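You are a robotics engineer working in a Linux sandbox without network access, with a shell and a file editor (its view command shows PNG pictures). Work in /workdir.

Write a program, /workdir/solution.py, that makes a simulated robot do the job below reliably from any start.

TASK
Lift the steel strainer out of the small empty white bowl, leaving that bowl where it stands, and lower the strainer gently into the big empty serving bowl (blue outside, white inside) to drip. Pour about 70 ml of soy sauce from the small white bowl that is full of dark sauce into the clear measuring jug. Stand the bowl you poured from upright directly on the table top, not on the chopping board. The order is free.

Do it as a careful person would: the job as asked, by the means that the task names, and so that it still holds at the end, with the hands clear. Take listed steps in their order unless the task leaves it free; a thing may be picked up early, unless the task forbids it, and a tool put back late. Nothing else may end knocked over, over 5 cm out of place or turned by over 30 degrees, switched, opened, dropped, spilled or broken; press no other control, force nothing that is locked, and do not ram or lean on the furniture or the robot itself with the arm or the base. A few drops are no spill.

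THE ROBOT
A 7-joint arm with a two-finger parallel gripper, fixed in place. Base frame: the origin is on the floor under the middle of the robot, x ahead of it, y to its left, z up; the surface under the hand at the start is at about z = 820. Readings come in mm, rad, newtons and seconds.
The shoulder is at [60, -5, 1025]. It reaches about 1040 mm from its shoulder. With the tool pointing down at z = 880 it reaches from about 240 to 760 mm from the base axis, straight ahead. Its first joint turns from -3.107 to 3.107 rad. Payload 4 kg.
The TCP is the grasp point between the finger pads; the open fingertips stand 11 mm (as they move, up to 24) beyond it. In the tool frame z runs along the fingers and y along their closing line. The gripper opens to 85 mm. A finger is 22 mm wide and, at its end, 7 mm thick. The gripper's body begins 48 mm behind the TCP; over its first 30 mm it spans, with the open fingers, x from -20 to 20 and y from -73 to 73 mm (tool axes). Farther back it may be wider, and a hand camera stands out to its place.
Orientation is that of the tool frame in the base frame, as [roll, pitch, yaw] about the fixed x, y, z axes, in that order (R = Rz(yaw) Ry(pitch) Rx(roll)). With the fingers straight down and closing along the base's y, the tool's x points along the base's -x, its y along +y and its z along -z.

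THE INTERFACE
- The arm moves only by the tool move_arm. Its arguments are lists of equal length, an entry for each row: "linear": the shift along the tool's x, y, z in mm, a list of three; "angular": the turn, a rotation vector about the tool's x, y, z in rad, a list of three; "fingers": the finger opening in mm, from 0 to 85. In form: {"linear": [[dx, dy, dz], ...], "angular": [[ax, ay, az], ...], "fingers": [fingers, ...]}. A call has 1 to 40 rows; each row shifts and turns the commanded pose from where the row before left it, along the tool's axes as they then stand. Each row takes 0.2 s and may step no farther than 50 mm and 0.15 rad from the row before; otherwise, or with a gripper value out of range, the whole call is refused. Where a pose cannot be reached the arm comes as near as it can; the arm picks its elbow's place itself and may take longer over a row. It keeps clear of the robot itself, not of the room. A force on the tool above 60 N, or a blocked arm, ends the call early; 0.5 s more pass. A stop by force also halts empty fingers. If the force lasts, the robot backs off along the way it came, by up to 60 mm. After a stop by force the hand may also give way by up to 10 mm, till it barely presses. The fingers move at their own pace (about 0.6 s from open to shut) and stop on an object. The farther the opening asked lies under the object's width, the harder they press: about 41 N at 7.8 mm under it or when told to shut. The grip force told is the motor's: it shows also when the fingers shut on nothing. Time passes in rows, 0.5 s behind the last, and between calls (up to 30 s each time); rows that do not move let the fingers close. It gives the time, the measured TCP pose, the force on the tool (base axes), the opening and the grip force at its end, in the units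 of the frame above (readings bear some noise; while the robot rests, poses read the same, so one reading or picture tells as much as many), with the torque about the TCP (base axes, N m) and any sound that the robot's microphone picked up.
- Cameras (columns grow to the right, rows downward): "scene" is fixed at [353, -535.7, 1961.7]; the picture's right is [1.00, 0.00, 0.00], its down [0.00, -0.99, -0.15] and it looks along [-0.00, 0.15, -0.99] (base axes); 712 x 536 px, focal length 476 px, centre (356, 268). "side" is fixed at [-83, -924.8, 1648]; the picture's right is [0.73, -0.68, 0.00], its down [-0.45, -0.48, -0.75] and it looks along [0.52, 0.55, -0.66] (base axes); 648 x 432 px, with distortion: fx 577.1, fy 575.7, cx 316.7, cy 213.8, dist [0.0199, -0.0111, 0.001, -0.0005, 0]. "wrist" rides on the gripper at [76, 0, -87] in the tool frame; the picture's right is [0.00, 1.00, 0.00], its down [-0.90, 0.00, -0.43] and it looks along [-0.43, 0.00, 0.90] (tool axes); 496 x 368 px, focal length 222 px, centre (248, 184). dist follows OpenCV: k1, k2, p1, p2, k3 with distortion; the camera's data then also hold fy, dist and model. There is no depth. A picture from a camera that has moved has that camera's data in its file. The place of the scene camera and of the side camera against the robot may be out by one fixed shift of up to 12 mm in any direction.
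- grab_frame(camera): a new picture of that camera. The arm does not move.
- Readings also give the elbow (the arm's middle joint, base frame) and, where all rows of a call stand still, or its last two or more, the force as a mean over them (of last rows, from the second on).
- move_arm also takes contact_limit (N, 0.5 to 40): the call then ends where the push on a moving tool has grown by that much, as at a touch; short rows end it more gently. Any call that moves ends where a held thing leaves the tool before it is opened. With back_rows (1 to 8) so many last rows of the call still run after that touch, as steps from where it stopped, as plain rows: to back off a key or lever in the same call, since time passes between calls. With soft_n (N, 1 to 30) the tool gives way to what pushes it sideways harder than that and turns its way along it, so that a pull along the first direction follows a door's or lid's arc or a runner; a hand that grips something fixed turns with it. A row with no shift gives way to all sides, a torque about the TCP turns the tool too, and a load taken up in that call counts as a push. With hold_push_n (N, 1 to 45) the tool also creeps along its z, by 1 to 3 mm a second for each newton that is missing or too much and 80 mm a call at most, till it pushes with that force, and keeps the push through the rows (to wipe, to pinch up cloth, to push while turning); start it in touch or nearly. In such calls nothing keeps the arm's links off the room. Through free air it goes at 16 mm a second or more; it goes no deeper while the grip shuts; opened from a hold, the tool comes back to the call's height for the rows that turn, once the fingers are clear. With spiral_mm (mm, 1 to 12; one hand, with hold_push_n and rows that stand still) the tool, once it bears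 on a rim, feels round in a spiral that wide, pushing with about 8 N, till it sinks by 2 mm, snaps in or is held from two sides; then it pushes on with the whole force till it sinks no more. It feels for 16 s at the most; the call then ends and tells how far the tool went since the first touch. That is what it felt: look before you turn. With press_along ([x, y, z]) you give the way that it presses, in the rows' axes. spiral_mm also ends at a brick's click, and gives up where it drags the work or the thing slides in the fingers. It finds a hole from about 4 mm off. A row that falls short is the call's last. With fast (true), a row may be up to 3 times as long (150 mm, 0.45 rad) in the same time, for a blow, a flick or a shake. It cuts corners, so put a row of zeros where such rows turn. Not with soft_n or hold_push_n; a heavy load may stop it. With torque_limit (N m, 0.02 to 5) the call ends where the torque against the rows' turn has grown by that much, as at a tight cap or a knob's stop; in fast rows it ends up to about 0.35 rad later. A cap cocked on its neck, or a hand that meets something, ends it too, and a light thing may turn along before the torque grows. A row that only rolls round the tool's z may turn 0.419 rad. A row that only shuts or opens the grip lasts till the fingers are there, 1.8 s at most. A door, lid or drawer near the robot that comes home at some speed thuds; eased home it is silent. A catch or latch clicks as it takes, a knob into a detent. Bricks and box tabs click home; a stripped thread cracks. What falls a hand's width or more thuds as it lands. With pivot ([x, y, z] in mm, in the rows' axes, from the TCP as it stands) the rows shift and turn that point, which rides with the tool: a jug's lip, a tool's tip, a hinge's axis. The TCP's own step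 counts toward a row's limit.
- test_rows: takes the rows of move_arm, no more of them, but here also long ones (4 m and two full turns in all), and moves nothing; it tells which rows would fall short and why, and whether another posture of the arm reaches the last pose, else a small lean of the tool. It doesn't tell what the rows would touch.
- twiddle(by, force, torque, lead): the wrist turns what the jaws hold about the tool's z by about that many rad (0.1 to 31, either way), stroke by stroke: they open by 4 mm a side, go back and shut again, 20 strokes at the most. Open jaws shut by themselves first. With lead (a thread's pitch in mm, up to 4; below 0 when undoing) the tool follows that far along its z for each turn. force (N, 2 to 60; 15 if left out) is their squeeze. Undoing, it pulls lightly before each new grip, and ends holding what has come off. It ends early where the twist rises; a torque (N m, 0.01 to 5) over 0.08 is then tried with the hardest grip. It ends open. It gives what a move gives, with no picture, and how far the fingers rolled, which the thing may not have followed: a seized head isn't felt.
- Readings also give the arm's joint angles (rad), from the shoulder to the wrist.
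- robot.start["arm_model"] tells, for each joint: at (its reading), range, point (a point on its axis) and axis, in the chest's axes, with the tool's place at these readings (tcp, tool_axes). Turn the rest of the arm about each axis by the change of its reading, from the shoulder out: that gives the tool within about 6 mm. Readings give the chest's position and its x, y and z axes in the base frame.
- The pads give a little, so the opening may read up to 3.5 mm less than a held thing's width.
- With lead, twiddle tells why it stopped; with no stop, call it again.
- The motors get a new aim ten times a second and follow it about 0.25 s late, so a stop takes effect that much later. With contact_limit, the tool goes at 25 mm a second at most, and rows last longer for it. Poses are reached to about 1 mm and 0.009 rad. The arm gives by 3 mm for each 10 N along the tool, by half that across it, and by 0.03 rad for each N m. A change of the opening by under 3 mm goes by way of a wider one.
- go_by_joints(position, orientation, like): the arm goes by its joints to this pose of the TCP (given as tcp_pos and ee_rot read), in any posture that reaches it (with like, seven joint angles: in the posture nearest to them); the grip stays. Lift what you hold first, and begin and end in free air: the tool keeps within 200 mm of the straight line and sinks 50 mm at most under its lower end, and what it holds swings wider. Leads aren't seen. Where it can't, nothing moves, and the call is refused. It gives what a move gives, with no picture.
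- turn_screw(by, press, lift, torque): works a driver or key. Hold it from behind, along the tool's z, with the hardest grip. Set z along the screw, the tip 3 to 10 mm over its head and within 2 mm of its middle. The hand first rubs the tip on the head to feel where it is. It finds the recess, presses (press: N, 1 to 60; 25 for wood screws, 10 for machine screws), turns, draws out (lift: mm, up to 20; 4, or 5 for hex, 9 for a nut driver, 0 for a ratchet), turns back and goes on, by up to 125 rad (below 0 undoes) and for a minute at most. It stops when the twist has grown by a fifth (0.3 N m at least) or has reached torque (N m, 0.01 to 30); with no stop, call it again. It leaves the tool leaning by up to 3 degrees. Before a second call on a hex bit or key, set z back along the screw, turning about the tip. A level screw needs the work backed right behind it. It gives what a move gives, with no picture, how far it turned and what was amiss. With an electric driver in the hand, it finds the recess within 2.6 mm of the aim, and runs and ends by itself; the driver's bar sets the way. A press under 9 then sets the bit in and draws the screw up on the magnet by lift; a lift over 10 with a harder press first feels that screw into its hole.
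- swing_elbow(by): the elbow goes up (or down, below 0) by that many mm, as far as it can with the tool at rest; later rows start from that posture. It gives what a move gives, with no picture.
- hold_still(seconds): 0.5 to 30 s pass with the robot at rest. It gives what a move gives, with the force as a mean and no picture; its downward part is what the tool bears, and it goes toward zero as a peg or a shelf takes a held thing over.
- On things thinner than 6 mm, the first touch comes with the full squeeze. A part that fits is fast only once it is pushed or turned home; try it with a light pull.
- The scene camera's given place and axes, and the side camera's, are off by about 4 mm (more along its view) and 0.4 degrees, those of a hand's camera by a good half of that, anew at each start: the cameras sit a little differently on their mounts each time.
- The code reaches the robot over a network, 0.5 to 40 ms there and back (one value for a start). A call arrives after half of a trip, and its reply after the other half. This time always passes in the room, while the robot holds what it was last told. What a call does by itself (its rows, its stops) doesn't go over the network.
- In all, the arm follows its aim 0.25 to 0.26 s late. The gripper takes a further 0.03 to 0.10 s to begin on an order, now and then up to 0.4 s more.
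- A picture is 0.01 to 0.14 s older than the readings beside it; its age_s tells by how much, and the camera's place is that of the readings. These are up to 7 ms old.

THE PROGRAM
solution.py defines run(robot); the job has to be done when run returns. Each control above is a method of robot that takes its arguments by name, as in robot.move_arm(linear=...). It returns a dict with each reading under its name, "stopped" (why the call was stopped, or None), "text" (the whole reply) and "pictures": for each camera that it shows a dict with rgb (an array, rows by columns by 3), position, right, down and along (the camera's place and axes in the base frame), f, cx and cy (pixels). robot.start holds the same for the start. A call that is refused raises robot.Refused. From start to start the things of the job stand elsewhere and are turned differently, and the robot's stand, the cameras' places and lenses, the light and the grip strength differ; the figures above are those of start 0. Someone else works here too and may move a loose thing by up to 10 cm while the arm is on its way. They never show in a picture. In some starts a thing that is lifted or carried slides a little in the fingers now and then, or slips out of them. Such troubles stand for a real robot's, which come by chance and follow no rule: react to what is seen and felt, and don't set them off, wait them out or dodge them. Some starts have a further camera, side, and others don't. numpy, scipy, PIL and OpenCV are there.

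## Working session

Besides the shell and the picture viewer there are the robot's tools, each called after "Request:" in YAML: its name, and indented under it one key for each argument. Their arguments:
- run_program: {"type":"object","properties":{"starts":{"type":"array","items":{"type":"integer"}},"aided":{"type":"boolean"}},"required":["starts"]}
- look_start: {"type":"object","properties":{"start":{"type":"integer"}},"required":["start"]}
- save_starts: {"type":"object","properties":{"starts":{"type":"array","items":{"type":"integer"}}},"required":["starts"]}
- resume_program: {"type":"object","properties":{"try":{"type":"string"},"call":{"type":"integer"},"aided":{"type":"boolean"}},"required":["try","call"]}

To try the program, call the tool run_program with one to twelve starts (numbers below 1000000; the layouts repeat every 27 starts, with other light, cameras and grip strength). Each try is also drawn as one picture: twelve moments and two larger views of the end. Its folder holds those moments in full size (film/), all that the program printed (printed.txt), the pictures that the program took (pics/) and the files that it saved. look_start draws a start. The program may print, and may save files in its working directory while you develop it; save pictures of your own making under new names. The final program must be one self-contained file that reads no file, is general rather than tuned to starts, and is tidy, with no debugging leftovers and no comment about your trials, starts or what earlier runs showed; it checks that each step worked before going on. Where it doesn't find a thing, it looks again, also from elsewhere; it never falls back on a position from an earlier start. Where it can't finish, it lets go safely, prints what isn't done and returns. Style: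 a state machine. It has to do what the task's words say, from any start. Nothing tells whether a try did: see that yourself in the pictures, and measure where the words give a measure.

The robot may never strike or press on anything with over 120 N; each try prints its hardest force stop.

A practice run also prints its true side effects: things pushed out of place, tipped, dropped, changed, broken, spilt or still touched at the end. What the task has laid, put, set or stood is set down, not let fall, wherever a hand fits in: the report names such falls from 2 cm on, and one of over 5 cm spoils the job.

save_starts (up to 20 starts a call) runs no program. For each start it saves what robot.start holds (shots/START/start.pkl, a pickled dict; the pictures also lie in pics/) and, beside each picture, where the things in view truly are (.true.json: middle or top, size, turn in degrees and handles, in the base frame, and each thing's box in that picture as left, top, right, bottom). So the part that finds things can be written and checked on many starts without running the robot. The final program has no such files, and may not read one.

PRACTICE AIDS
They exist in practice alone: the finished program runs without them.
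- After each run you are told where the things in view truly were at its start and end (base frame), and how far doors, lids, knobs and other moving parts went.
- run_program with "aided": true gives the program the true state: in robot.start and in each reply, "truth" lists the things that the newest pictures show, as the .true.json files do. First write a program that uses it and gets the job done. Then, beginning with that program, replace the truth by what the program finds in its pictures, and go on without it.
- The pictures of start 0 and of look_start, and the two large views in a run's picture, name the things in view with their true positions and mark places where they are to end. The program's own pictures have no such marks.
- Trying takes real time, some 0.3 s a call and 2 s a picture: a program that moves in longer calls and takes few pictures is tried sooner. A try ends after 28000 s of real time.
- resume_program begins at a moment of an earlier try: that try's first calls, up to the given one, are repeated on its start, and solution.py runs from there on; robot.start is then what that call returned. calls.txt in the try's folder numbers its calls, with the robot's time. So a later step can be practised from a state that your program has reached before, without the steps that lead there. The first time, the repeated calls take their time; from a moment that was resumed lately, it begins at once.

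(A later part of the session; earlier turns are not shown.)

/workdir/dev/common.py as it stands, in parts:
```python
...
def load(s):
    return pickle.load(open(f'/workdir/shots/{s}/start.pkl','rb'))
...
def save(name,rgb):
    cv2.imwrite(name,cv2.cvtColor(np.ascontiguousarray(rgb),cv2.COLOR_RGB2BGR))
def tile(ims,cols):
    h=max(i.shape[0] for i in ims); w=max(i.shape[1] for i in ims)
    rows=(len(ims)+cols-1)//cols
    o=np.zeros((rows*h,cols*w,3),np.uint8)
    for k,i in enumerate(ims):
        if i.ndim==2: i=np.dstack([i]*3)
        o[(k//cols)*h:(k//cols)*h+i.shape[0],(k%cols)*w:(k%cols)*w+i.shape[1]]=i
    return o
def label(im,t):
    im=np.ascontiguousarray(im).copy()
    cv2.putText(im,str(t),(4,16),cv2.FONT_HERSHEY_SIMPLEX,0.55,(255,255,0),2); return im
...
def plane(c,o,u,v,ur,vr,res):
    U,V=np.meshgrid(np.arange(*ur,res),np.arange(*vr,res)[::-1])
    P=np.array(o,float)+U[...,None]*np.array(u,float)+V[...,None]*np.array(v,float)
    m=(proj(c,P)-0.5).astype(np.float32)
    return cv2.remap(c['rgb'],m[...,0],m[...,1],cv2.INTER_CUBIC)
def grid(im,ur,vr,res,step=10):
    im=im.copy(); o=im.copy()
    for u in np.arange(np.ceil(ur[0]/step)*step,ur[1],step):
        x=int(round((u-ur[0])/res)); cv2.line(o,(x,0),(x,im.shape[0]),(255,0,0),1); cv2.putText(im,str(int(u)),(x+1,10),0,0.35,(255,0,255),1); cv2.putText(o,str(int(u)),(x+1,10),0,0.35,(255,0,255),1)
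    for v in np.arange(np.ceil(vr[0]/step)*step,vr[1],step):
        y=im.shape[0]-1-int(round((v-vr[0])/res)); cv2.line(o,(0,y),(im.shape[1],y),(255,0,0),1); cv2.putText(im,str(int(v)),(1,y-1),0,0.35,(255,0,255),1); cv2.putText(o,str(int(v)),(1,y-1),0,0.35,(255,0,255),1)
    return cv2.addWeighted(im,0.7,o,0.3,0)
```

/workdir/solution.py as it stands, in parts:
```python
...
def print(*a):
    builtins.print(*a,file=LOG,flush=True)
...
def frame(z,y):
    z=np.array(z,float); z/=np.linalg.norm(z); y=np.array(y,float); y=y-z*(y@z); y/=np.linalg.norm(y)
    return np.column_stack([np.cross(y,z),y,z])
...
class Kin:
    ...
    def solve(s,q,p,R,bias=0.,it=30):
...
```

View /workdir/runs/015_start19/film.png

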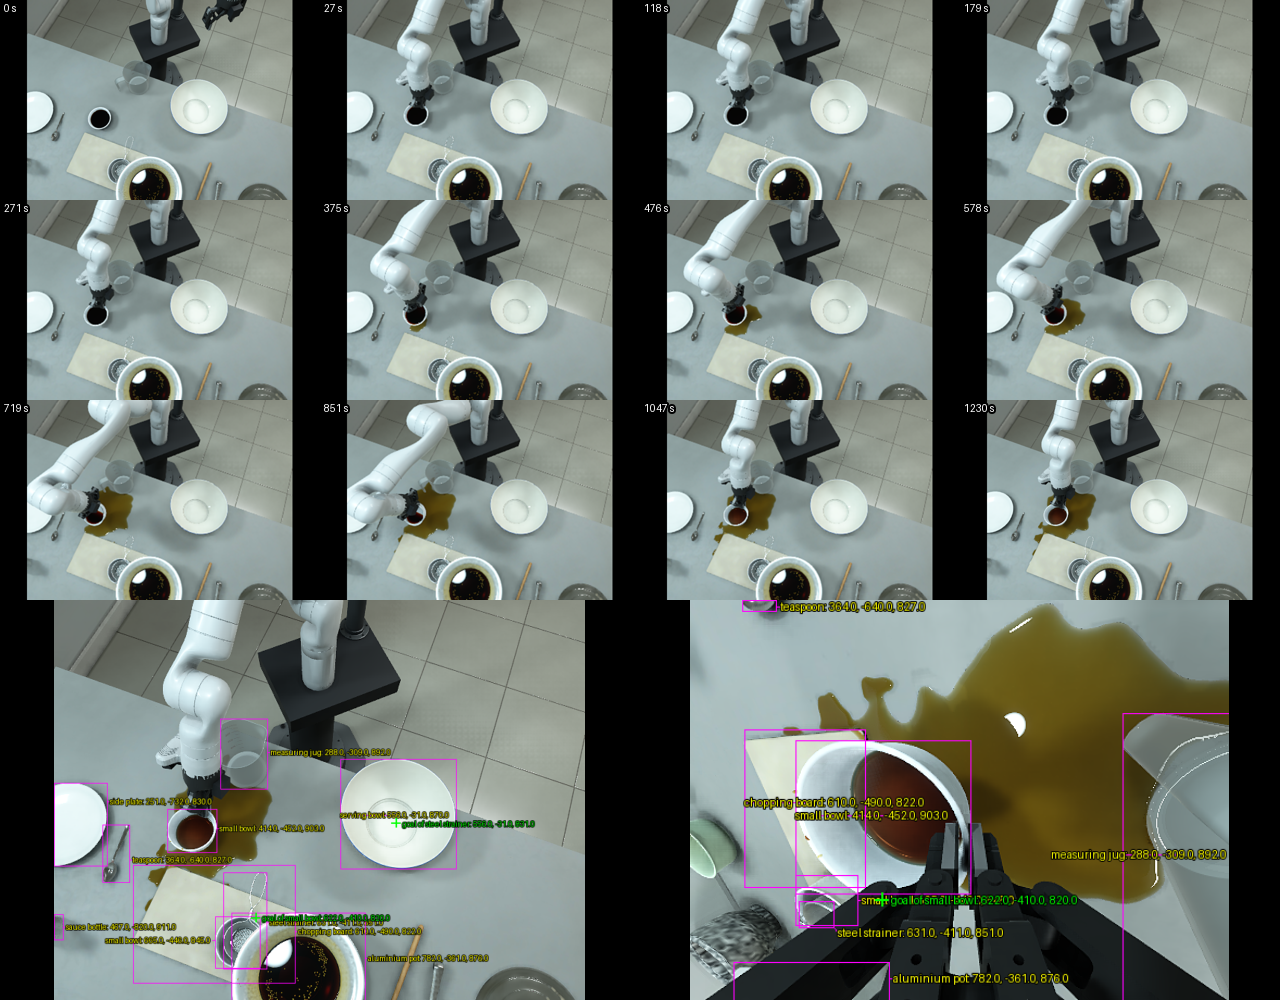

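```bash
cd /workdir; mkdir -p src; cat > src/a_head.py <<'E'
"""Move the strainer to the serving bowl, pour 70 ml of soy sauce into the jug, stand the bowl on the table.

Lengths are in mm, angles in rad, forces in N; places are in the robot's base frame.
"""
import itertools
from typing import NamedTuple

import cv2
import numpy as np
from scipy import ndimage
from scipy.spatial.transform import Rotation

UP = np.array([0.0, 0.0, 1.0])
DEG = np.pi / 180

TABLE = 820.0                  # height of the table top
BOARD = 4.0                    # thickness of the chopping board
SAFE_HEIGHT = 1100.0           # the empty hand travels at or above this height

FINGERTIP = 24.0               # shut fingertips beyond the TCP
WRIST_CAMERA = np.array([76.0, 0.0, -87.0])
WRIST_CAMERA_PITCH = 0.444

BOWL_RADIUS, BOWL_HEIGHT, BOWL_FOOT_RADIUS = 51.0, 42.0, 38.0
SAUCE_RADIUS, SAUCE_BELOW_LIP = 43.5, 12.5
JUG_RADIUS, JUG_HEIGHT, JUG_FOOT_RADIUS = 59.0, 145.0, 48.0
SERVING_RADIUS, SERVING_HEIGHT, SERVING_FLOOR = 123.0, 100.0, 11.0
POT_RADIUS, POT_HEIGHT = 124.5, 111.0
BASKET_RADIUS, BASKET_DEPTH, BASKET_FOOT_RADIUS = 39.0, 46.0, 29.0


class Setback(Exception):
    """A step did not work out."""


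# ---------------------------------------------------------------- geometry

def heading(angle):
    """Level unit vector(s) at that angle from the x axis."""
    angle = np.asarray(angle, float)
    return np.stack([np.cos(angle), np.sin(angle), np.zeros_like(angle)], axis=-1)


def bearing(vector):
    return np.arctan2(vector[1], vector[0])


def wrap(angle):
    return (angle + np.pi) % (2 * np.pi) - np.pi


def spin(rotation_vector):
    return Rotation.from_rotvec(rotation_vector).as_matrix()


def spin_vector(matrix):
    return Rotation.from_matrix(matrix).as_rotvec()


def at_height(point, z):
    return np.array([point[0], point[1], z], float)


def gap(a, b):
    """Distance in plan view."""
    return float(np.hypot(a[0] - b[0], a[1] - b[1]))


class Pose(NamedTuple):
    place: np.ndarray
    axes: np.ndarray

    @staticmethod
    def aimed(place, z_axis, y_axis):
        return Pose(np.array(place, float), np.column_stack([np.cross(y_axis, z_axis), y_axis, z_axis]))

    def __matmul__(self, inner):
        return Pose(self.point(inner.place), self.axes @ inner.axes)

    def inverse(self):
        return Pose(-self.axes.T @ self.place, self.axes.T)

    def point(self, local):
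        return self.place + np.asarray(local) @ self.axes.T

    def shifted(self, by):
        return Pose(self.place + by, self.axes)

    def backed(self, distance):
        """Drawn back along its own z axis."""
        return self.shifted(-distance * self.axes[:, 2])

    def turned(self, rotation_vector, pivot):
        turn = spin(rotation_vector)
        return Pose(pivot + turn @ (self.place - pivot), turn @ self.axes)


E
cat > src/b_arm.py <<'E'
# ---------------------------------------------------------------- the arm

class ArmModel:
    """Kinematics from the joint axes that the robot reports."""

    WRIST_TO_TCP = 310.0

    def __init__(self, start):
        model = start["arm_model"]
        chest = Pose(np.array(start["chest position"], float), np.array(start["chest axes"], float).T)
        self.zero = np.array(model["at"])
        self.limits = np.array(model["range"])
        self.points = chest.point(model["point"])
        self.directions = np.array(model["axis"]) @ chest.axes.T
        self.directions /= np.linalg.norm(self.directions, axis=1, keepdims=True)
        tool_axes = Rotation.from_matrix(np.array(model["tool_axes"]).T).as_matrix()
        self.tool = chest @ Pose(np.array(model["tcp"], float), tool_axes)
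        self.shoulder = self.points[0]

    def outward(self, point):
        """Bearing of a point as seen from the shoulder."""
        return bearing(point - self.shoulder)

    def forward(self, joints):
        """The tool's pose, and a point on each joint's axis with its direction."""
        link, points, directions = Pose(np.zeros(3), np.eye(3)), [], []
        turns = spin(self.directions * (joints - self.zero)[:, None])
        for point, direction, turn in zip(self.points, self.directions, turns):
            points.append(link.point(point))
            directions.append(link.axes @ direction)
            link = link @ Pose(point - turn @ point, turn)
        return link @ self.tool, np.array(points), np.array(directions)

    def posture(self, pose):
        """Joint angles with the elbow up for that pose, or None if it is not within easy reach."""
        swing = self.outward(pose.backed(self.WRIST_TO_TCP).place)
        joints = np.array([-swing, 0.4, 0.0, 1.3, 0.0, 1.4, wrap(bearing(pose.axes[:, 0]) - swing)])
        joints[0] *= -np.sign(self.directions[0, 2])
        for _ in range(30):
            tool, points, directions = self.forward(joints)
            miss = np.r_[(pose.place - tool.place) / 1000, 0.3 * spin_vector(pose.axes @ tool.axes.T), -0.3 * joints[2]]
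            if np.abs(miss).max() < 2e-4:
                joints = wrap(joints)
                slack = np.minimum(joints - self.limits[:, 0], self.limits[:, 1] - joints)
                return joints if slack.min() > 0.12 and joints[3] > 0.3 else None
            jacobian = np.vstack([np.cross(directions, tool.place - points).T / 1000, 0.3 * directions.T,
                                  0.3 * np.eye(7)[2]])
            step = jacobian.T @ np.linalg.solve(jacobian @ jacobian.T + 1e-5 * np.eye(7), miss)
            joints = joints + step * min(1.0, 0.4 / np.abs(step).max())
        return None

    def reaches(self, *poses):
        return all(self.posture(pose) is not None for pose in poses)


class Arm:
    """Moves in base-frame poses and keeps the latest readings."""

    def __init__(self, robot):
        self.robot = robot
        self.model = ArmModel(robot.start)
        self.reading = robot.start
        self.pose = self.measured
        self.opening = 85.0

    @property
    def measured(self):
        axes = Rotation.from_euler("xyz", self.reading["ee_rot"]).as_matrix()
        return Pose(np.array(self.reading["tcp_pos"], float), axes)

    @property
    def width(self):
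        return self.reading["width"]

    def follow(self, poses, **options):
        """Run one row for each pose. Returns why the arm stopped short, or None."""
        for first in range(0, len(poses), 40):
            steps = []
            for pose in poses[first:first + 40]:
                steps.append(self.pose.inverse() @ pose)
                self.pose = pose
            self.reading = self.robot.move_arm(
                linear=[step.place.tolist() for step in steps],
                angular=[spin_vector(step.axes).tolist() for step in steps],
                fingers=[self.opening] * len(steps), **options)
            fell_short = any(key.startswith("out of reach") for key in self.reading)
            if self.reading["stopped"] or fell_short:
                self.pose = self.measured
                return self.reading["stopped"] or "out of reach"
        return None

    def path(self, goal, step, turn=0.1, pivot=np.zeros(3), eased=True):
        """Poses up to the goal, in which the pivot (tool axes) runs straight, by at most step and turn a row."""
        start, end = self.pose.point(pivot), goal.point(pivot)
        rotation = spin_vector(self.pose.axes.T @ goal.axes)
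        angle = np.linalg.norm(rotation)
        rows = max((np.linalg.norm(end - start) + angle * np.linalg.norm(pivot)) / step, angle / turn)
        rows = max(1, int(np.ceil(rows * (np.pi / 2 if eased else 1))))
        shares = np.arange(1, rows + 1) / rows
        if eased:
            shares = (1 - np.cos(np.pi * shares)) / 2
        all_axes = self.pose.axes @ spin(np.outer(shares, rotation))
        return [Pose(start + share * (end - start) - axes @ pivot, axes) for share, axes in zip(shares, all_axes)]

    def glide(self, goal, step=30.0, turn=0.1, pivot=np.zeros(3), **options):
        stop = self.follow(self.path(goal, step, turn, pivot), **options)
        if stop:
            raise Setback(f"a move ended early ({stop})")

    def feel(self, goal, step, force):
        """Go toward the goal slowly. Returns whether a touch ended the move."""
        return bool(self.follow(self.path(goal, step, eased=False), contact_limit=force))

    def grip(self, *openings):
        for opening in openings:
            self.opening = float(opening)
            self.follow([self.pose])

    def above(self, pose):
        """The pose raised to the travelling height, and drawn in as far as the reach demands."""
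        raised = pose.shifted(max(0.0, SAFE_HEIGHT - pose.place[2]) * UP)
        for inward in range(0, 240, 20):
            candidate = raised.shifted(-inward * heading(self.model.outward(pose.place)))
            if self.model.reaches(candidate):
                return candidate
        return raised

    def rise(self):
        if self.pose.place[2] < SAFE_HEIGHT - 1:
            self.glide(self.above(self.pose))

    def travel(self, goal):
        """Take the empty hand over everything on the table to the goal."""
        self.rise()
        over = self.above(goal)
        joints = self.model.posture(over)
        if joints is None:
            raise Setback("a place is out of reach")
        self.reading = self.robot.go_by_joints(
            position=over.place.tolist(), orientation=Rotation.from_matrix(over.axes).as_euler("xyz").tolist(),
            like=joints.tolist())
        self.pose = over
        if self.reading["stopped"]:
            self.pose = self.measured
            raise Setback(f"a move ended early ({self.reading['stopped']})")
        if over.place[2] > goal.place[2]:
            self.glide(goal)

    def viewpoint(self, target, distance, steepest=90 * DEG, aside=0.0):
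        """A pose from which the hand camera sees the target above the fingers, as steeply as the reach allows."""
        course = self.model.outward(target) + aside
        for dip in np.arange(steepest, 30 * DEG, -6 * DEG):
            sight = np.cos(dip) * heading(course) - np.sin(dip) * UP
            pitch = dip + 10 * DEG - WRIST_CAMERA_PITCH
            pose = Pose.aimed(target - distance * sight, np.cos(pitch) * heading(course) - np.sin(pitch) * UP,
                              heading(course - np.pi / 2))
            pose = pose.shifted(-pose.axes @ WRIST_CAMERA)
            if self.model.reaches(pose):
                return pose
        raise Setback("no viewpoint is within reach")

    def weigh(self, seconds):
        self.reading = self.robot.hold_still(seconds=seconds)
        return -self.reading["mean force"][2]

    def look(self, camera="wrist"):
        picture = self.robot.grab_frame(camera=camera)["pictures"][camera]
        return View(picture, self.measured if camera == "wrist" else None, self.width)


E
cat > dev/exp_collect.py <<'E'
import pickle
class View:
    def __init__(s,p,tool,w): s.d=dict(pic=p,tool=None if tool is None else tuple(tool),w=w)
def run(robot):
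    a=Arm(robot); D={}; TR={}
    rng=np.random.default_rng(int(abs(robot.start['tcp_pos'][0])*10))
    og=robot.grab_frame
    def gf(camera):
        r=og(camera=camera)
        for t in r['truth']:
            n=t['name']
            if n=='small bowl' and 'steel strainer' in TR and gap(t['centre'],TR['steel strainer']['centre'])<70: n='empty bowl'
            TR[n]=t
        return r
    robot.grab_frame=gf
    def snap(n,cam='wrist'):
        D[n]=a.look(cam).d; D[n]['truth']=dict(TR)
    for t in robot.start['truth']:
        if t['name']=='steel strainer': TR[t['name']]=t
    c=robot.start['pictures']['scene']; p=np.array(c['position']); al=np.array(c['along']); aim=p+al*(820-p[2])/al[2]
    a0=a.model.outward(aim); a.grip(30)
    try:
        for i,d in enumerate((45,0,-45)):
            t=at_height(a.model.shoulder+560*heading(a0+d*DEG),820)
            a.travel(a.viewpoint(t,560,72*DEG)); snap(f'sv{i}')
            if i!=1:
                snap(f'scene{i}','scene')
                if i==0 and 'side' in robot.start['pictures']: snap('side0','side')
        def at(n,z): return at_height(np.array(TR[n]['centre'])+rng.normal(0,6,3),z)
        a.travel(a.viewpoint(at('measuring jug',965),260)); snap('jug')
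        a.travel(a.viewpoint(at('serving bowl',920),330)); snap('serving')
        a.travel(a.viewpoint(at('steel strainer',872),330)); snap('strainer')
        s=TR['steel strainer']; u=heading(s['yaw']*DEG); g=at_height(np.array(s['centre'])+65*u,872)
        z=-np.cos(13*DEG)*UP-np.sin(13*DEG)*u; P=Pose.aimed(g,z,np.cross(UP,u)).backed(8)
        a.grip(48); a.travel(P.backed(60).shifted(rng.normal(0,2,3))); snap('strainer2'); a.grip(30)
        a.travel(a.viewpoint(at('small bowl',862),340)); snap('bowl')
    finally:
        pickle.dump(D,open('data.pkl','wb'))
    a.rise(); a.travel(a.viewpoint(np.array([0.,450,900]),300)); a.look()
E
cat src/a_head.py src/b_arm.py dev/exp_collect.py > solution.py; python3 - <<'E'
import sys,time; sys.path.insert(0,'dev'); sys.path.insert(0,'.')
from common import load
import solution as S, numpy as np
class R: start=load(3)
a=S.Arm(R); print(a.model.directions[0],a.model.shoulder,a.model.limits)
t=time.time()
for tgt,d,st in [([500,-300,820],560,72),([302,-180,965],260,90),([894,-187,862],340,90),([622,45,920],330,90),([737,105,872],330,90),([0,450,900],300,90),([20,-425,965],260,90)]:
    p=a.viewpoint(np.array(tgt,float),d,st*S.DEG); print(np.round(p.place),np.round(p.axes[:,2],2),np.round(p.axes[:,0],2),np.round(a.model.posture(p),2))
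print(time.time()-t)
E
```

```text
[0. 0. 1.] [5.990e+01 1.200e-02 8.966e+02] [[-3.05433  3.05433]
 [-2.19911  2.19911]
 [-3.05433  3.05433]
 [ 0.03491  2.53073]
 [-3.05433  3.05433]
 [-2.04204  2.04204]
 [-3.05433  3.05433]]
[ 344. -194. 1238.] [ 0.46 -0.31 -0.83] [ 0.69 -0.47  0.55] [-0.61 -0.32 -0.    1.66 -0.    1.22  0.01]
[ 262. -150. 1121.] [ 0.21 -0.16 -0.96] [ 0.77 -0.58  0.27] [-0.65 -0.35  0.    1.93 -0.    1.3   0.01]
[ 798. -166. 1082.] [ 0.45 -0.1  -0.89] [ 0.87 -0.19  0.46] [-0.22  0.8   0.    0.65 -0.    1.22  0.  ]
[ 572.   41. 1146.] [ 0.27  0.02 -0.96] [0.96 0.08 0.27] [ 0.08  0.28  0.    1.24 -0.    1.35  0.  ]
[ 687.   97. 1098.] [ 0.26  0.04 -0.96] [0.95 0.15 0.27] [ 0.15  0.6   0.    0.89 -0.    1.38  0.  ]
[   7.  400. 1096.] [-0.04  0.26 -0.96] [-0.13  0.96  0.27] [ 1.7   0.03  0.    1.71 -0.    1.14  0.  ]
[  25. -375. 1121.] [-0.02 -0.27 -0.96] [-0.09 -0.96  0.27] [-1.67 -0.04  0.    1.7  -0.    1.22  0.  ]
0.029404401779174805
```

```bash
cd /workdir; python3 - <<'E'
s=open('src/b_arm.py').read()
s=s.replace("np.array([-swing, 0.4,","np.array([swing, 0.4,").replace("        joints[0] *= -np.sign(self.directions[0, 2])\n","")
open('src/b_arm.py','w').write(s)
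E
cat src/a_head.py src/b_arm.py dev/exp_collect.py > solution.py
```

```text
(no output)
```

Request:
run_program:
  starts: [108,109,110,111,112,113,114,115,116,117,118,119]
  aided: true

```text
start 108: the program ran to its end; ended at 39 s after 31 calls; force stops 0; side effects: none; picture: runs/016_start108/film.png
truly, at the start (base frame, mm): steel strainer middle [595.0, -447.0, 851.0], turned 142.0 degrees; serving bowl middle [379.0, -223.0, 870.0], turned -139.0 degrees; small bowl middle [519.0, -758.0, 841.0], turned 61.0 degrees; measuring jug middle [208.0, -435.0, 892.0], turned 89.0 degrees; work table top [587.0, -445.0, 820.0], turned -135.0 degrees
truly, at the end (base frame, mm): steel strainer middle [595.0, -447.0, 851.0], turned 142.0 degrees; serving bowl middle [379.0, -223.0, 870.0], turned -139.0 degrees; small bowl middle [519.0, -758.0, 841.0], turned 61.0 degrees; measuring jug middle [208.0, -435.0, 892.0], turned 89.0 degrees; work table top [587.0, -445.0, 820.0], turned -135.0 degrees

start 109: the program ran to its end; ended at 48 s after 31 calls; force stops 0; side effects: none; picture: runs/016_start109/film.png
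truly, at the start (base frame, mm): steel strainer middle [631.0, -411.0, 851.0], turned 142.0 degrees; serving bowl middle [622.0, 45.0, 870.0], turned 45.0 degrees; small bowl middle [552.0, -579.0, 845.0], turned 65.0 degrees; measuring jug middle [265.0, -438.0, 892.0], turned 17.0 degrees; work table top [622.0, -410.0, 820.0], turned -135.0 degrees
truly, at the end (base frame, mm): steel strainer middle [631.0, -411.0, 851.0], turned 142.0 degrees; serving bowl middle [622.0, 45.0, 870.0], turned 45.0 degrees; small bowl middle [552.0, -579.0, 845.0], turned 65.0 degrees; measuring jug middle [265.0, -438.0, 892.0], turned 17.0 degrees; work table top [622.0, -410.0, 820.0], turned -135.0 degrees

start 110: the program crashed; ended at 12 s after 11 calls; force stops 0; side effects: none; picture: runs/016_start110/film.png
truly, at the start (base frame, mm): steel strainer middle [595.0, -376.0, 851.0], turned 142.0 degrees; serving bowl middle [568.0, 19.0, 870.0], turned 130.0 degrees; small bowl middle [609.0, -655.0, 841.0], turned -123.0 degrees; measuring jug middle [302.0, -180.0, 892.0], turned 18.0 degrees; work table top [587.0, -375.0, 820.0], turned -135.0 degrees
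truly, at the end (base frame, mm): steel strainer middle [595.0, -376.0, 851.0], turned 142.0 degrees; serving bowl middle [568.0, 19.0, 870.0], turned 130.0 degrees; small bowl middle [609.0, -655.0, 841.0], turned -123.0 degrees; measuring jug middle [302.0, -180.0, 892.0], turned 18.0 degrees; work table top [587.0, -375.0, 820.0], turned -135.0 degrees
Traceback (most recent call last):
  File "solution.py", line 296, in run
    a.travel(a.viewpoint(at('measuring jug',965),260)); snap('jug')
    ~~~~~~~~^^^^^^^^^^^^^^^^^^^^^^^^^^^^^^^^^^^^^^^^^^
  File "solution.py", line 235, in travel
    self.reading = self.robot.go_by_joints(
                   ~~~~~~~~~~~~~~~~~~~~~~~^
Refused: it found no way there; nothing moved

start 111: the program ran to its end; ended at 43 s after 31 calls; force stops 0; side effects: none; picture: runs/016_start111/film.png
truly, at the start (base frame, mm): steel strainer middle [525.0, -447.0, 851.0], turned 142.0 degrees; serving bowl middle [380.0, -180.0, 870.0], turned 36.0 degrees; small bowl middle [404.0, -739.0, 841.0], turned -134.0 degrees; measuring jug middle [82.0, -433.0, 892.0], turned 97.0 degrees; work table top [516.0, -445.0, 820.0], turned -135.0 degrees
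truly, at the end (base frame, mm): steel strainer middle [525.0, -447.0, 851.0], turned 142.0 degrees; serving bowl middle [380.0, -180.0, 870.0], turned 36.0 degrees; small bowl middle [404.0, -739.0, 841.0], turned -134.0 degrees; measuring jug middle [82.0, -433.0, 892.0], turned 97.0 degrees; work table top [516.0, -445.0, 820.0], turned -135.0 degrees
truly, parts that move: right table drawer slides from 0 (shut) to 320 (open) mm: 0 at the start, 0 to 0 on the way, 0 at the end

start 112: the program crashed; ended at 11 s after 8 calls; force stops 0; side effects: none; picture: runs/016_start112/film.png
truly, at the start (base frame, mm): steel strainer middle [637.0, 55.0, 851.0], turned -173.0 degrees; serving bowl middle [375.0, 152.0, 870.0], turned -179.0 degrees; small bowl middle [472.0, -89.0, 841.0], turned -9.0 degrees; measuring jug middle [304.0, -345.0, 892.0], turned -53.0 degrees
truly, at the end (base frame, mm): steel strainer middle [637.0, 55.0, 851.0], turned -173.0 degrees; serving bowl middle [375.0, 152.0, 870.0], turned -179.0 degrees; small bowl middle [472.0, -89.0, 841.0], turned -9.0 degrees; measuring jug middle [304.0, -345.0, 892.0], turned -53.0 degrees; work table top [630.0, 50.0, 820.0], turned -90.0 degrees
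Traceback (most recent call last):
  File "solution.py", line 291, in run
    a.travel(a.viewpoint(t,560,72*DEG)); snap(f'sv{i}')
    ~~~~~~~~^^^^^^^^^^^^^^^^^^^^^^^^^^^
  File "solution.py", line 235, in travel
    self.reading = self.robot.go_by_joints(
                   ~~~~~~~~~~~~~~~~~~~~~~~^
Refused: it found no way there; nothing moved

start 113: the program crashed; ended at 12 s after 11 calls; force stops 0; side effects: none; picture: runs/016_start113/film.png
truly, at the start (base frame, mm): steel strainer middle [595.0, -376.0, 851.0], turned 142.0 degrees; serving bowl middle [441.0, -118.0, 870.0], turned 160.0 degrees; small bowl middle [535.0, -516.0, 845.0], turned 167.0 degrees; measuring jug middle [189.0, -298.0, 892.0], turned -13.0 degrees; work table top [587.0, -375.0, 820.0], turned -135.0 degrees
truly, at the end (base frame, mm): steel strainer middle [595.0, -376.0, 851.0], turned 142.0 degrees; serving bowl middle [441.0, -118.0, 870.0], turned 160.0 degrees; small bowl middle [535.0, -516.0, 845.0], turned 167.0 degrees; measuring jug middle [189.0, -298.0, 892.0], turned -13.0 degrees; work table top [587.0, -375.0, 820.0], turned -135.0 degrees
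Traceback (most recent call last):
  File "solution.py", line 296, in run
    a.travel(a.viewpoint(at('measuring jug',965),260)); snap('jug')
    ~~~~~~~~^^^^^^^^^^^^^^^^^^^^^^^^^^^^^^^^^^^^^^^^^^
  File "solution.py", line 235, in travel
    self.reading = self.robot.go_by_joints(
                   ~~~~~~~~~~~~~~~~~~~~~~~^
Refused: it found no way there; nothing moved

start 114: the program ran to its end; ended at 41 s after 31 calls; force stops 0; side effects: none; picture: runs/016_start114/film.png
truly, at the start (base frame, mm): steel strainer middle [595.0, -376.0, 851.0], turned 142.0 degrees; serving bowl middle [469.0, -74.0, 870.0], turned -37.0 degrees; small bowl middle [671.0, -566.0, 841.0], turned -111.0 degrees; measuring jug middle [221.0, -370.0, 892.0], turned -155.0 degrees; work table top [587.0, -375.0, 820.0], turned -135.0 degrees
truly, at the end (base frame, mm): steel strainer middle [595.0, -376.0, 851.0], turned 142.0 degrees; serving bowl middle [469.0, -74.0, 870.0], turned -37.0 degrees; small bowl middle [671.0, -566.0, 841.0], turned -111.0 degrees; measuring jug middle [221.0, -370.0, 892.0], turned -155.0 degrees; work table top [587.0, -375.0, 820.0], turned -135.0 degrees

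start 115: the program crashed; ended at 12 s after 8 calls; force stops 0; side effects: none; picture: runs/016_start115/film.png
truly, at the start (base frame, mm): steel strainer middle [637.0, 55.0, 851.0], turned -173.0 degrees; serving bowl middle [332.0, 247.0, 870.0], turned -175.0 degrees; small bowl middle [678.0, -99.0, 845.0], turned -14.0 degrees; measuring jug middle [327.0, -391.0, 892.0], turned -163.0 degrees; work table top [630.0, 50.0, 820.0], turned -90.0 degrees
truly, at the end (base frame, mm): steel strainer middle [637.0, 55.0, 851.0], turned -173.0 degrees; serving bowl middle [332.0, 247.0, 870.0], turned -175.0 degrees; small bowl middle [678.0, -99.0, 845.0], turned -14.0 degrees; measuring jug middle [327.0, -391.0, 892.0], turned -163.0 degrees; work table top [630.0, 50.0, 820.0], turned -90.0 degrees
Traceback (most recent call last):
  File "solution.py", line 291, in run
    a.travel(a.viewpoint(t,560,72*DEG)); snap(f'sv{i}')
    ~~~~~~~~^^^^^^^^^^^^^^^^^^^^^^^^^^^
  File "solution.py", line 235, in travel
    self.reading = self.robot.go_by_joints(
                   ~~~~~~~~~~~~~~~~~~~~~~~^
Refused: it found no way there; nothing moved

start 116: the program ran to its end; ended at 42 s after 31 calls; force stops 0; side effects: none; picture: runs/016_start116/film.png
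truly, at the start (base frame, mm): steel strainer middle [595.0, -376.0, 851.0], turned 142.0 degrees; serving bowl middle [585.0, 26.0, 870.0], turned -52.0 degrees; small bowl middle [478.0, -499.0, 845.0], turned -173.0 degrees; measuring jug middle [341.0, -209.0, 892.0], turned 133.0 degrees; work table top [587.0, -375.0, 820.0], turned -135.0 degrees
truly, at the end (base frame, mm): steel strainer middle [595.0, -376.0, 851.0], turned 142.0 degrees; serving bowl middle [585.0, 26.0, 870.0], turned -52.0 degrees; small bowl middle [478.0, -499.0, 845.0], turned -173.0 degrees; measuring jug middle [341.0, -209.0, 892.0], turned 133.0 degrees; work table top [587.0, -375.0, 820.0], turned -135.0 degrees

start 117: the program ran to its end; ended at 42 s after 31 calls; force stops 0; side effects: none; picture: runs/016_start117/film.png
truly, at the start (base frame, mm): steel strainer middle [560.0, -411.0, 851.0], turned 142.0 degrees; serving bowl middle [537.0, -85.0, 870.0], turned -135.0 degrees; small bowl middle [495.0, -570.0, 845.0], turned -56.0 degrees; measuring jug middle [120.0, -465.0, 892.0], turned -50.0 degrees; work table top [552.0, -410.0, 820.0], turned -135.0 degrees
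truly, at the end (base frame, mm): steel strainer middle [560.0, -411.0, 851.0], turned 142.0 degrees; serving bowl middle [537.0, -85.0, 870.0], turned -135.0 degrees; small bowl middle [495.0, -570.0, 845.0], turned -56.0 degrees; measuring jug middle [120.0, -465.0, 892.0], turned -50.0 degrees; work table top [552.0, -410.0, 820.0], turned -135.0 degrees

start 118: the program ran to its end; ended at 48 s after 31 calls; force stops 0; side effects: none; picture: runs/016_start118/film.png
truly, at the start (base frame, mm): steel strainer middle [595.0, -447.0, 851.0], turned 142.0 degrees; serving bowl middle [571.0, -40.0, 870.0], turned 46.0 degrees; small bowl middle [501.0, -588.0, 845.0], turned 130.0 degrees; measuring jug middle [81.0, -488.0, 892.0], turned -99.0 degrees; work table top [587.0, -445.0, 820.0], turned -135.0 degrees
truly, at the end (base frame, mm): steel strainer middle [595.0, -447.0, 851.0], turned 142.0 degrees; serving bowl middle [571.0, -40.0, 870.0], turned 46.0 degrees; small bowl middle [501.0, -588.0, 845.0], turned 130.0 degrees; measuring jug middle [81.0, -488.0, 892.0], turned -99.0 degrees; work table top [587.0, -445.0, 820.0], turned -135.0 degrees
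truly, parts that move: right table drawer slides from 0 (shut) to 320 (open) mm: 0 at the start, 0 to 0 on the way, 0 at the end; left table drawer slides from 0 (shut) to 320 (open) mm: 0 at the start, 0 to 0 on the way, 0 at the end

start 119: the program ran to its end; ended at 41 s after 31 calls; force stops 0; side effects: none; picture: runs/016_start119/film.png
truly, at the start (base frame, mm): steel strainer middle [525.0, -376.0, 851.0], turned 142.0 degrees; serving bowl middle [401.0, -139.0, 870.0], turned -44.0 degrees; small bowl middle [412.0, -513.0, 845.0], turned -109.0 degrees; measuring jug middle [207.0, -359.0, 892.0], turned -101.0 degrees; work table top [516.0, -375.0, 820.0], turned -135.0 degrees
truly, at the end (base frame, mm): steel strainer middle [525.0, -376.0, 851.0], turned 142.0 degrees; serving bowl middle [401.0, -139.0, 870.0], turned -44.0 degrees; small bowl middle [412.0, -513.0, 845.0], turned -109.0 degrees; measuring jug middle [207.0, -359.0, 892.0], turned -101.0 degrees; work table top [516.0, -375.0, 820.0], turned -135.0 degrees
truly, parts that move: right table drawer slides from 0 (shut) to 320 (open) mm: 0 at the start, 0 to 0 on the way, 0 at the end; left table drawer slides from 0 (shut) to 320 (open) mm: 0 at the start, 0 to 0 on the way, 0 at the end
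```

```bash
cd /workdir; python3 - <<'E'
import sys,time; sys.path.insert(0,'dev'); sys.path.insert(0,'.')
from common import *
import solution as S
for s in range(108,120):
    D=pickle.load(open(f'runs/016_start{s}/data.pkl','rb'))
    class R: start=load(3)
    a=S.Arm(R); out=[]
    for n in ('sv0','sv1','sv2','jug'):
        if n in D:
            q=a.model.posture(S.Pose(*D[n]['tool'])); out.append((n,np.round(q[:2],2).tolist()))
    print(s,out,'side' if 'side0' in D else '')
D=pickle.load(open('runs/016_start108/data.pkl','rb'))
save('dev/t.png',tile([label(D[n]['pic']['rgb'],n) for n in ['sv0','sv1','sv2','jug','serving','strainer','strainer2','bowl']]+[cv2.resize(D['scene0']['pic']['rgb'],(496,368))],3))
E
```

```text
108 [('sv0', [-0.24, -0.26]), ('sv1', [-1.04, -0.26]), ('sv2', [-1.81, -0.25]), ('jug', [-1.25, -0.01])] side
109 [('sv0', [0.32, -0.25]), ('sv1', [-0.47, -0.25]), ('sv2', [-1.26, -0.26]), ('jug', [-1.16, 0.1])] side
110 [('sv0', [0.27, -0.26]), ('sv1', [-0.51, -0.26]), ('sv2', [-1.3, -0.26])] side
111 [('sv0', [-0.28, -0.26]), ('sv1', [-1.07, -0.25]), ('sv2', [-1.85, -0.26]), ('jug', [-1.54, -0.04])] side
112 [('sv0', [0.75, -0.25]), ('sv1', [-0.04, -0.26])] side
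113 [('sv0', [0.04, -0.26]), ('sv1', [-0.75, -0.26]), ('sv2', [-1.54, -0.26])] side
114 [('sv0', [0.12, -0.26]), ('sv1', [-0.66, -0.26]), ('sv2', [-1.45, -0.26]), ('jug', [-1.17, -0.1])] side
115 [('sv0', [0.58, -0.26]), ('sv1', [-0.22, -0.26])] side
116 [('sv0', [0.34, -0.25]), ('sv1', [-0.46, -0.26]), ('sv2', [-1.24, -0.26]), ('jug', [-0.64, -0.24])] side
117 [('sv0', [0.01, -0.25]), ('sv1', [-0.79, -0.26]), ('sv2', [-1.57, -0.26]), ('jug', [-1.45, 0.06])] side
118 [('sv0', [0.04, -0.26]), ('sv1', [-0.75, -0.26]), ('sv2', [-1.54, -0.26]), ('jug', [-1.52, 0.1])] side
119 [('sv0', [0.04, -0.25]), ('sv1', [-0.76, -0.26]), ('sv2', [-1.55, -0.25]), ('jug', [-1.19, -0.17])] side
```

View /workdir/dev/t.png

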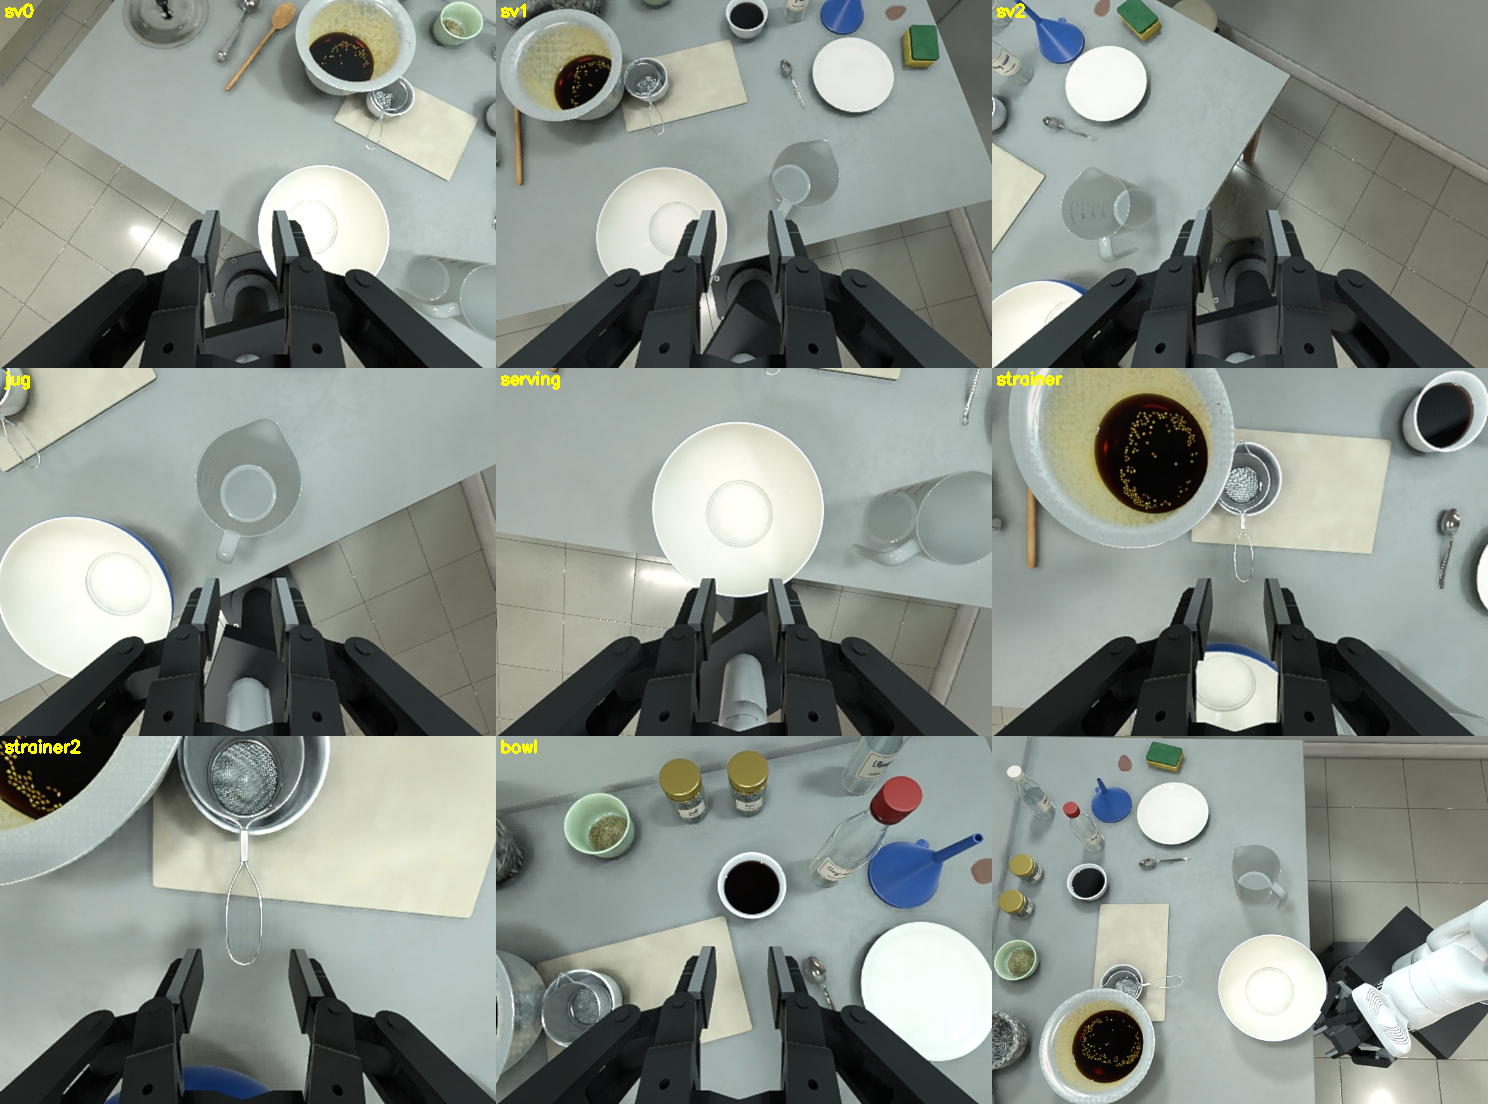

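```bash
cd /workdir; python3 - <<'E'
import sys,time; sys.path.insert(0,'dev'); sys.path.insert(0,'.')
from common import *
ims=[]
for s,n in [(108,'strainer'),(108,'strainer2'),(114,'strainer2'),(117,'strainer'),(116,'scene0'),(116,'sv1')]:
    D=pickle.load(open(f'runs/016_start{s}/data.pkl','rb')); t=D[n]['truth']['steel strainer']; a=np.radians(t['yaw']); u=np.array([np.cos(a),np.sin(a),0]); v=np.cross([0,0,1],u)
    o=np.array(t['centre'])-47.5*u; o[2]=873
    ur=(-70,160); vr=(-60,60)
    ims.append(label(grid(plane(D[n]['pic'],o,u,v,ur,vr,0.33),ur,vr,0.33,20),f'{s} {n}'))
save('dev/t.png',tile(ims,2))
E
```

```text
(no output)
```

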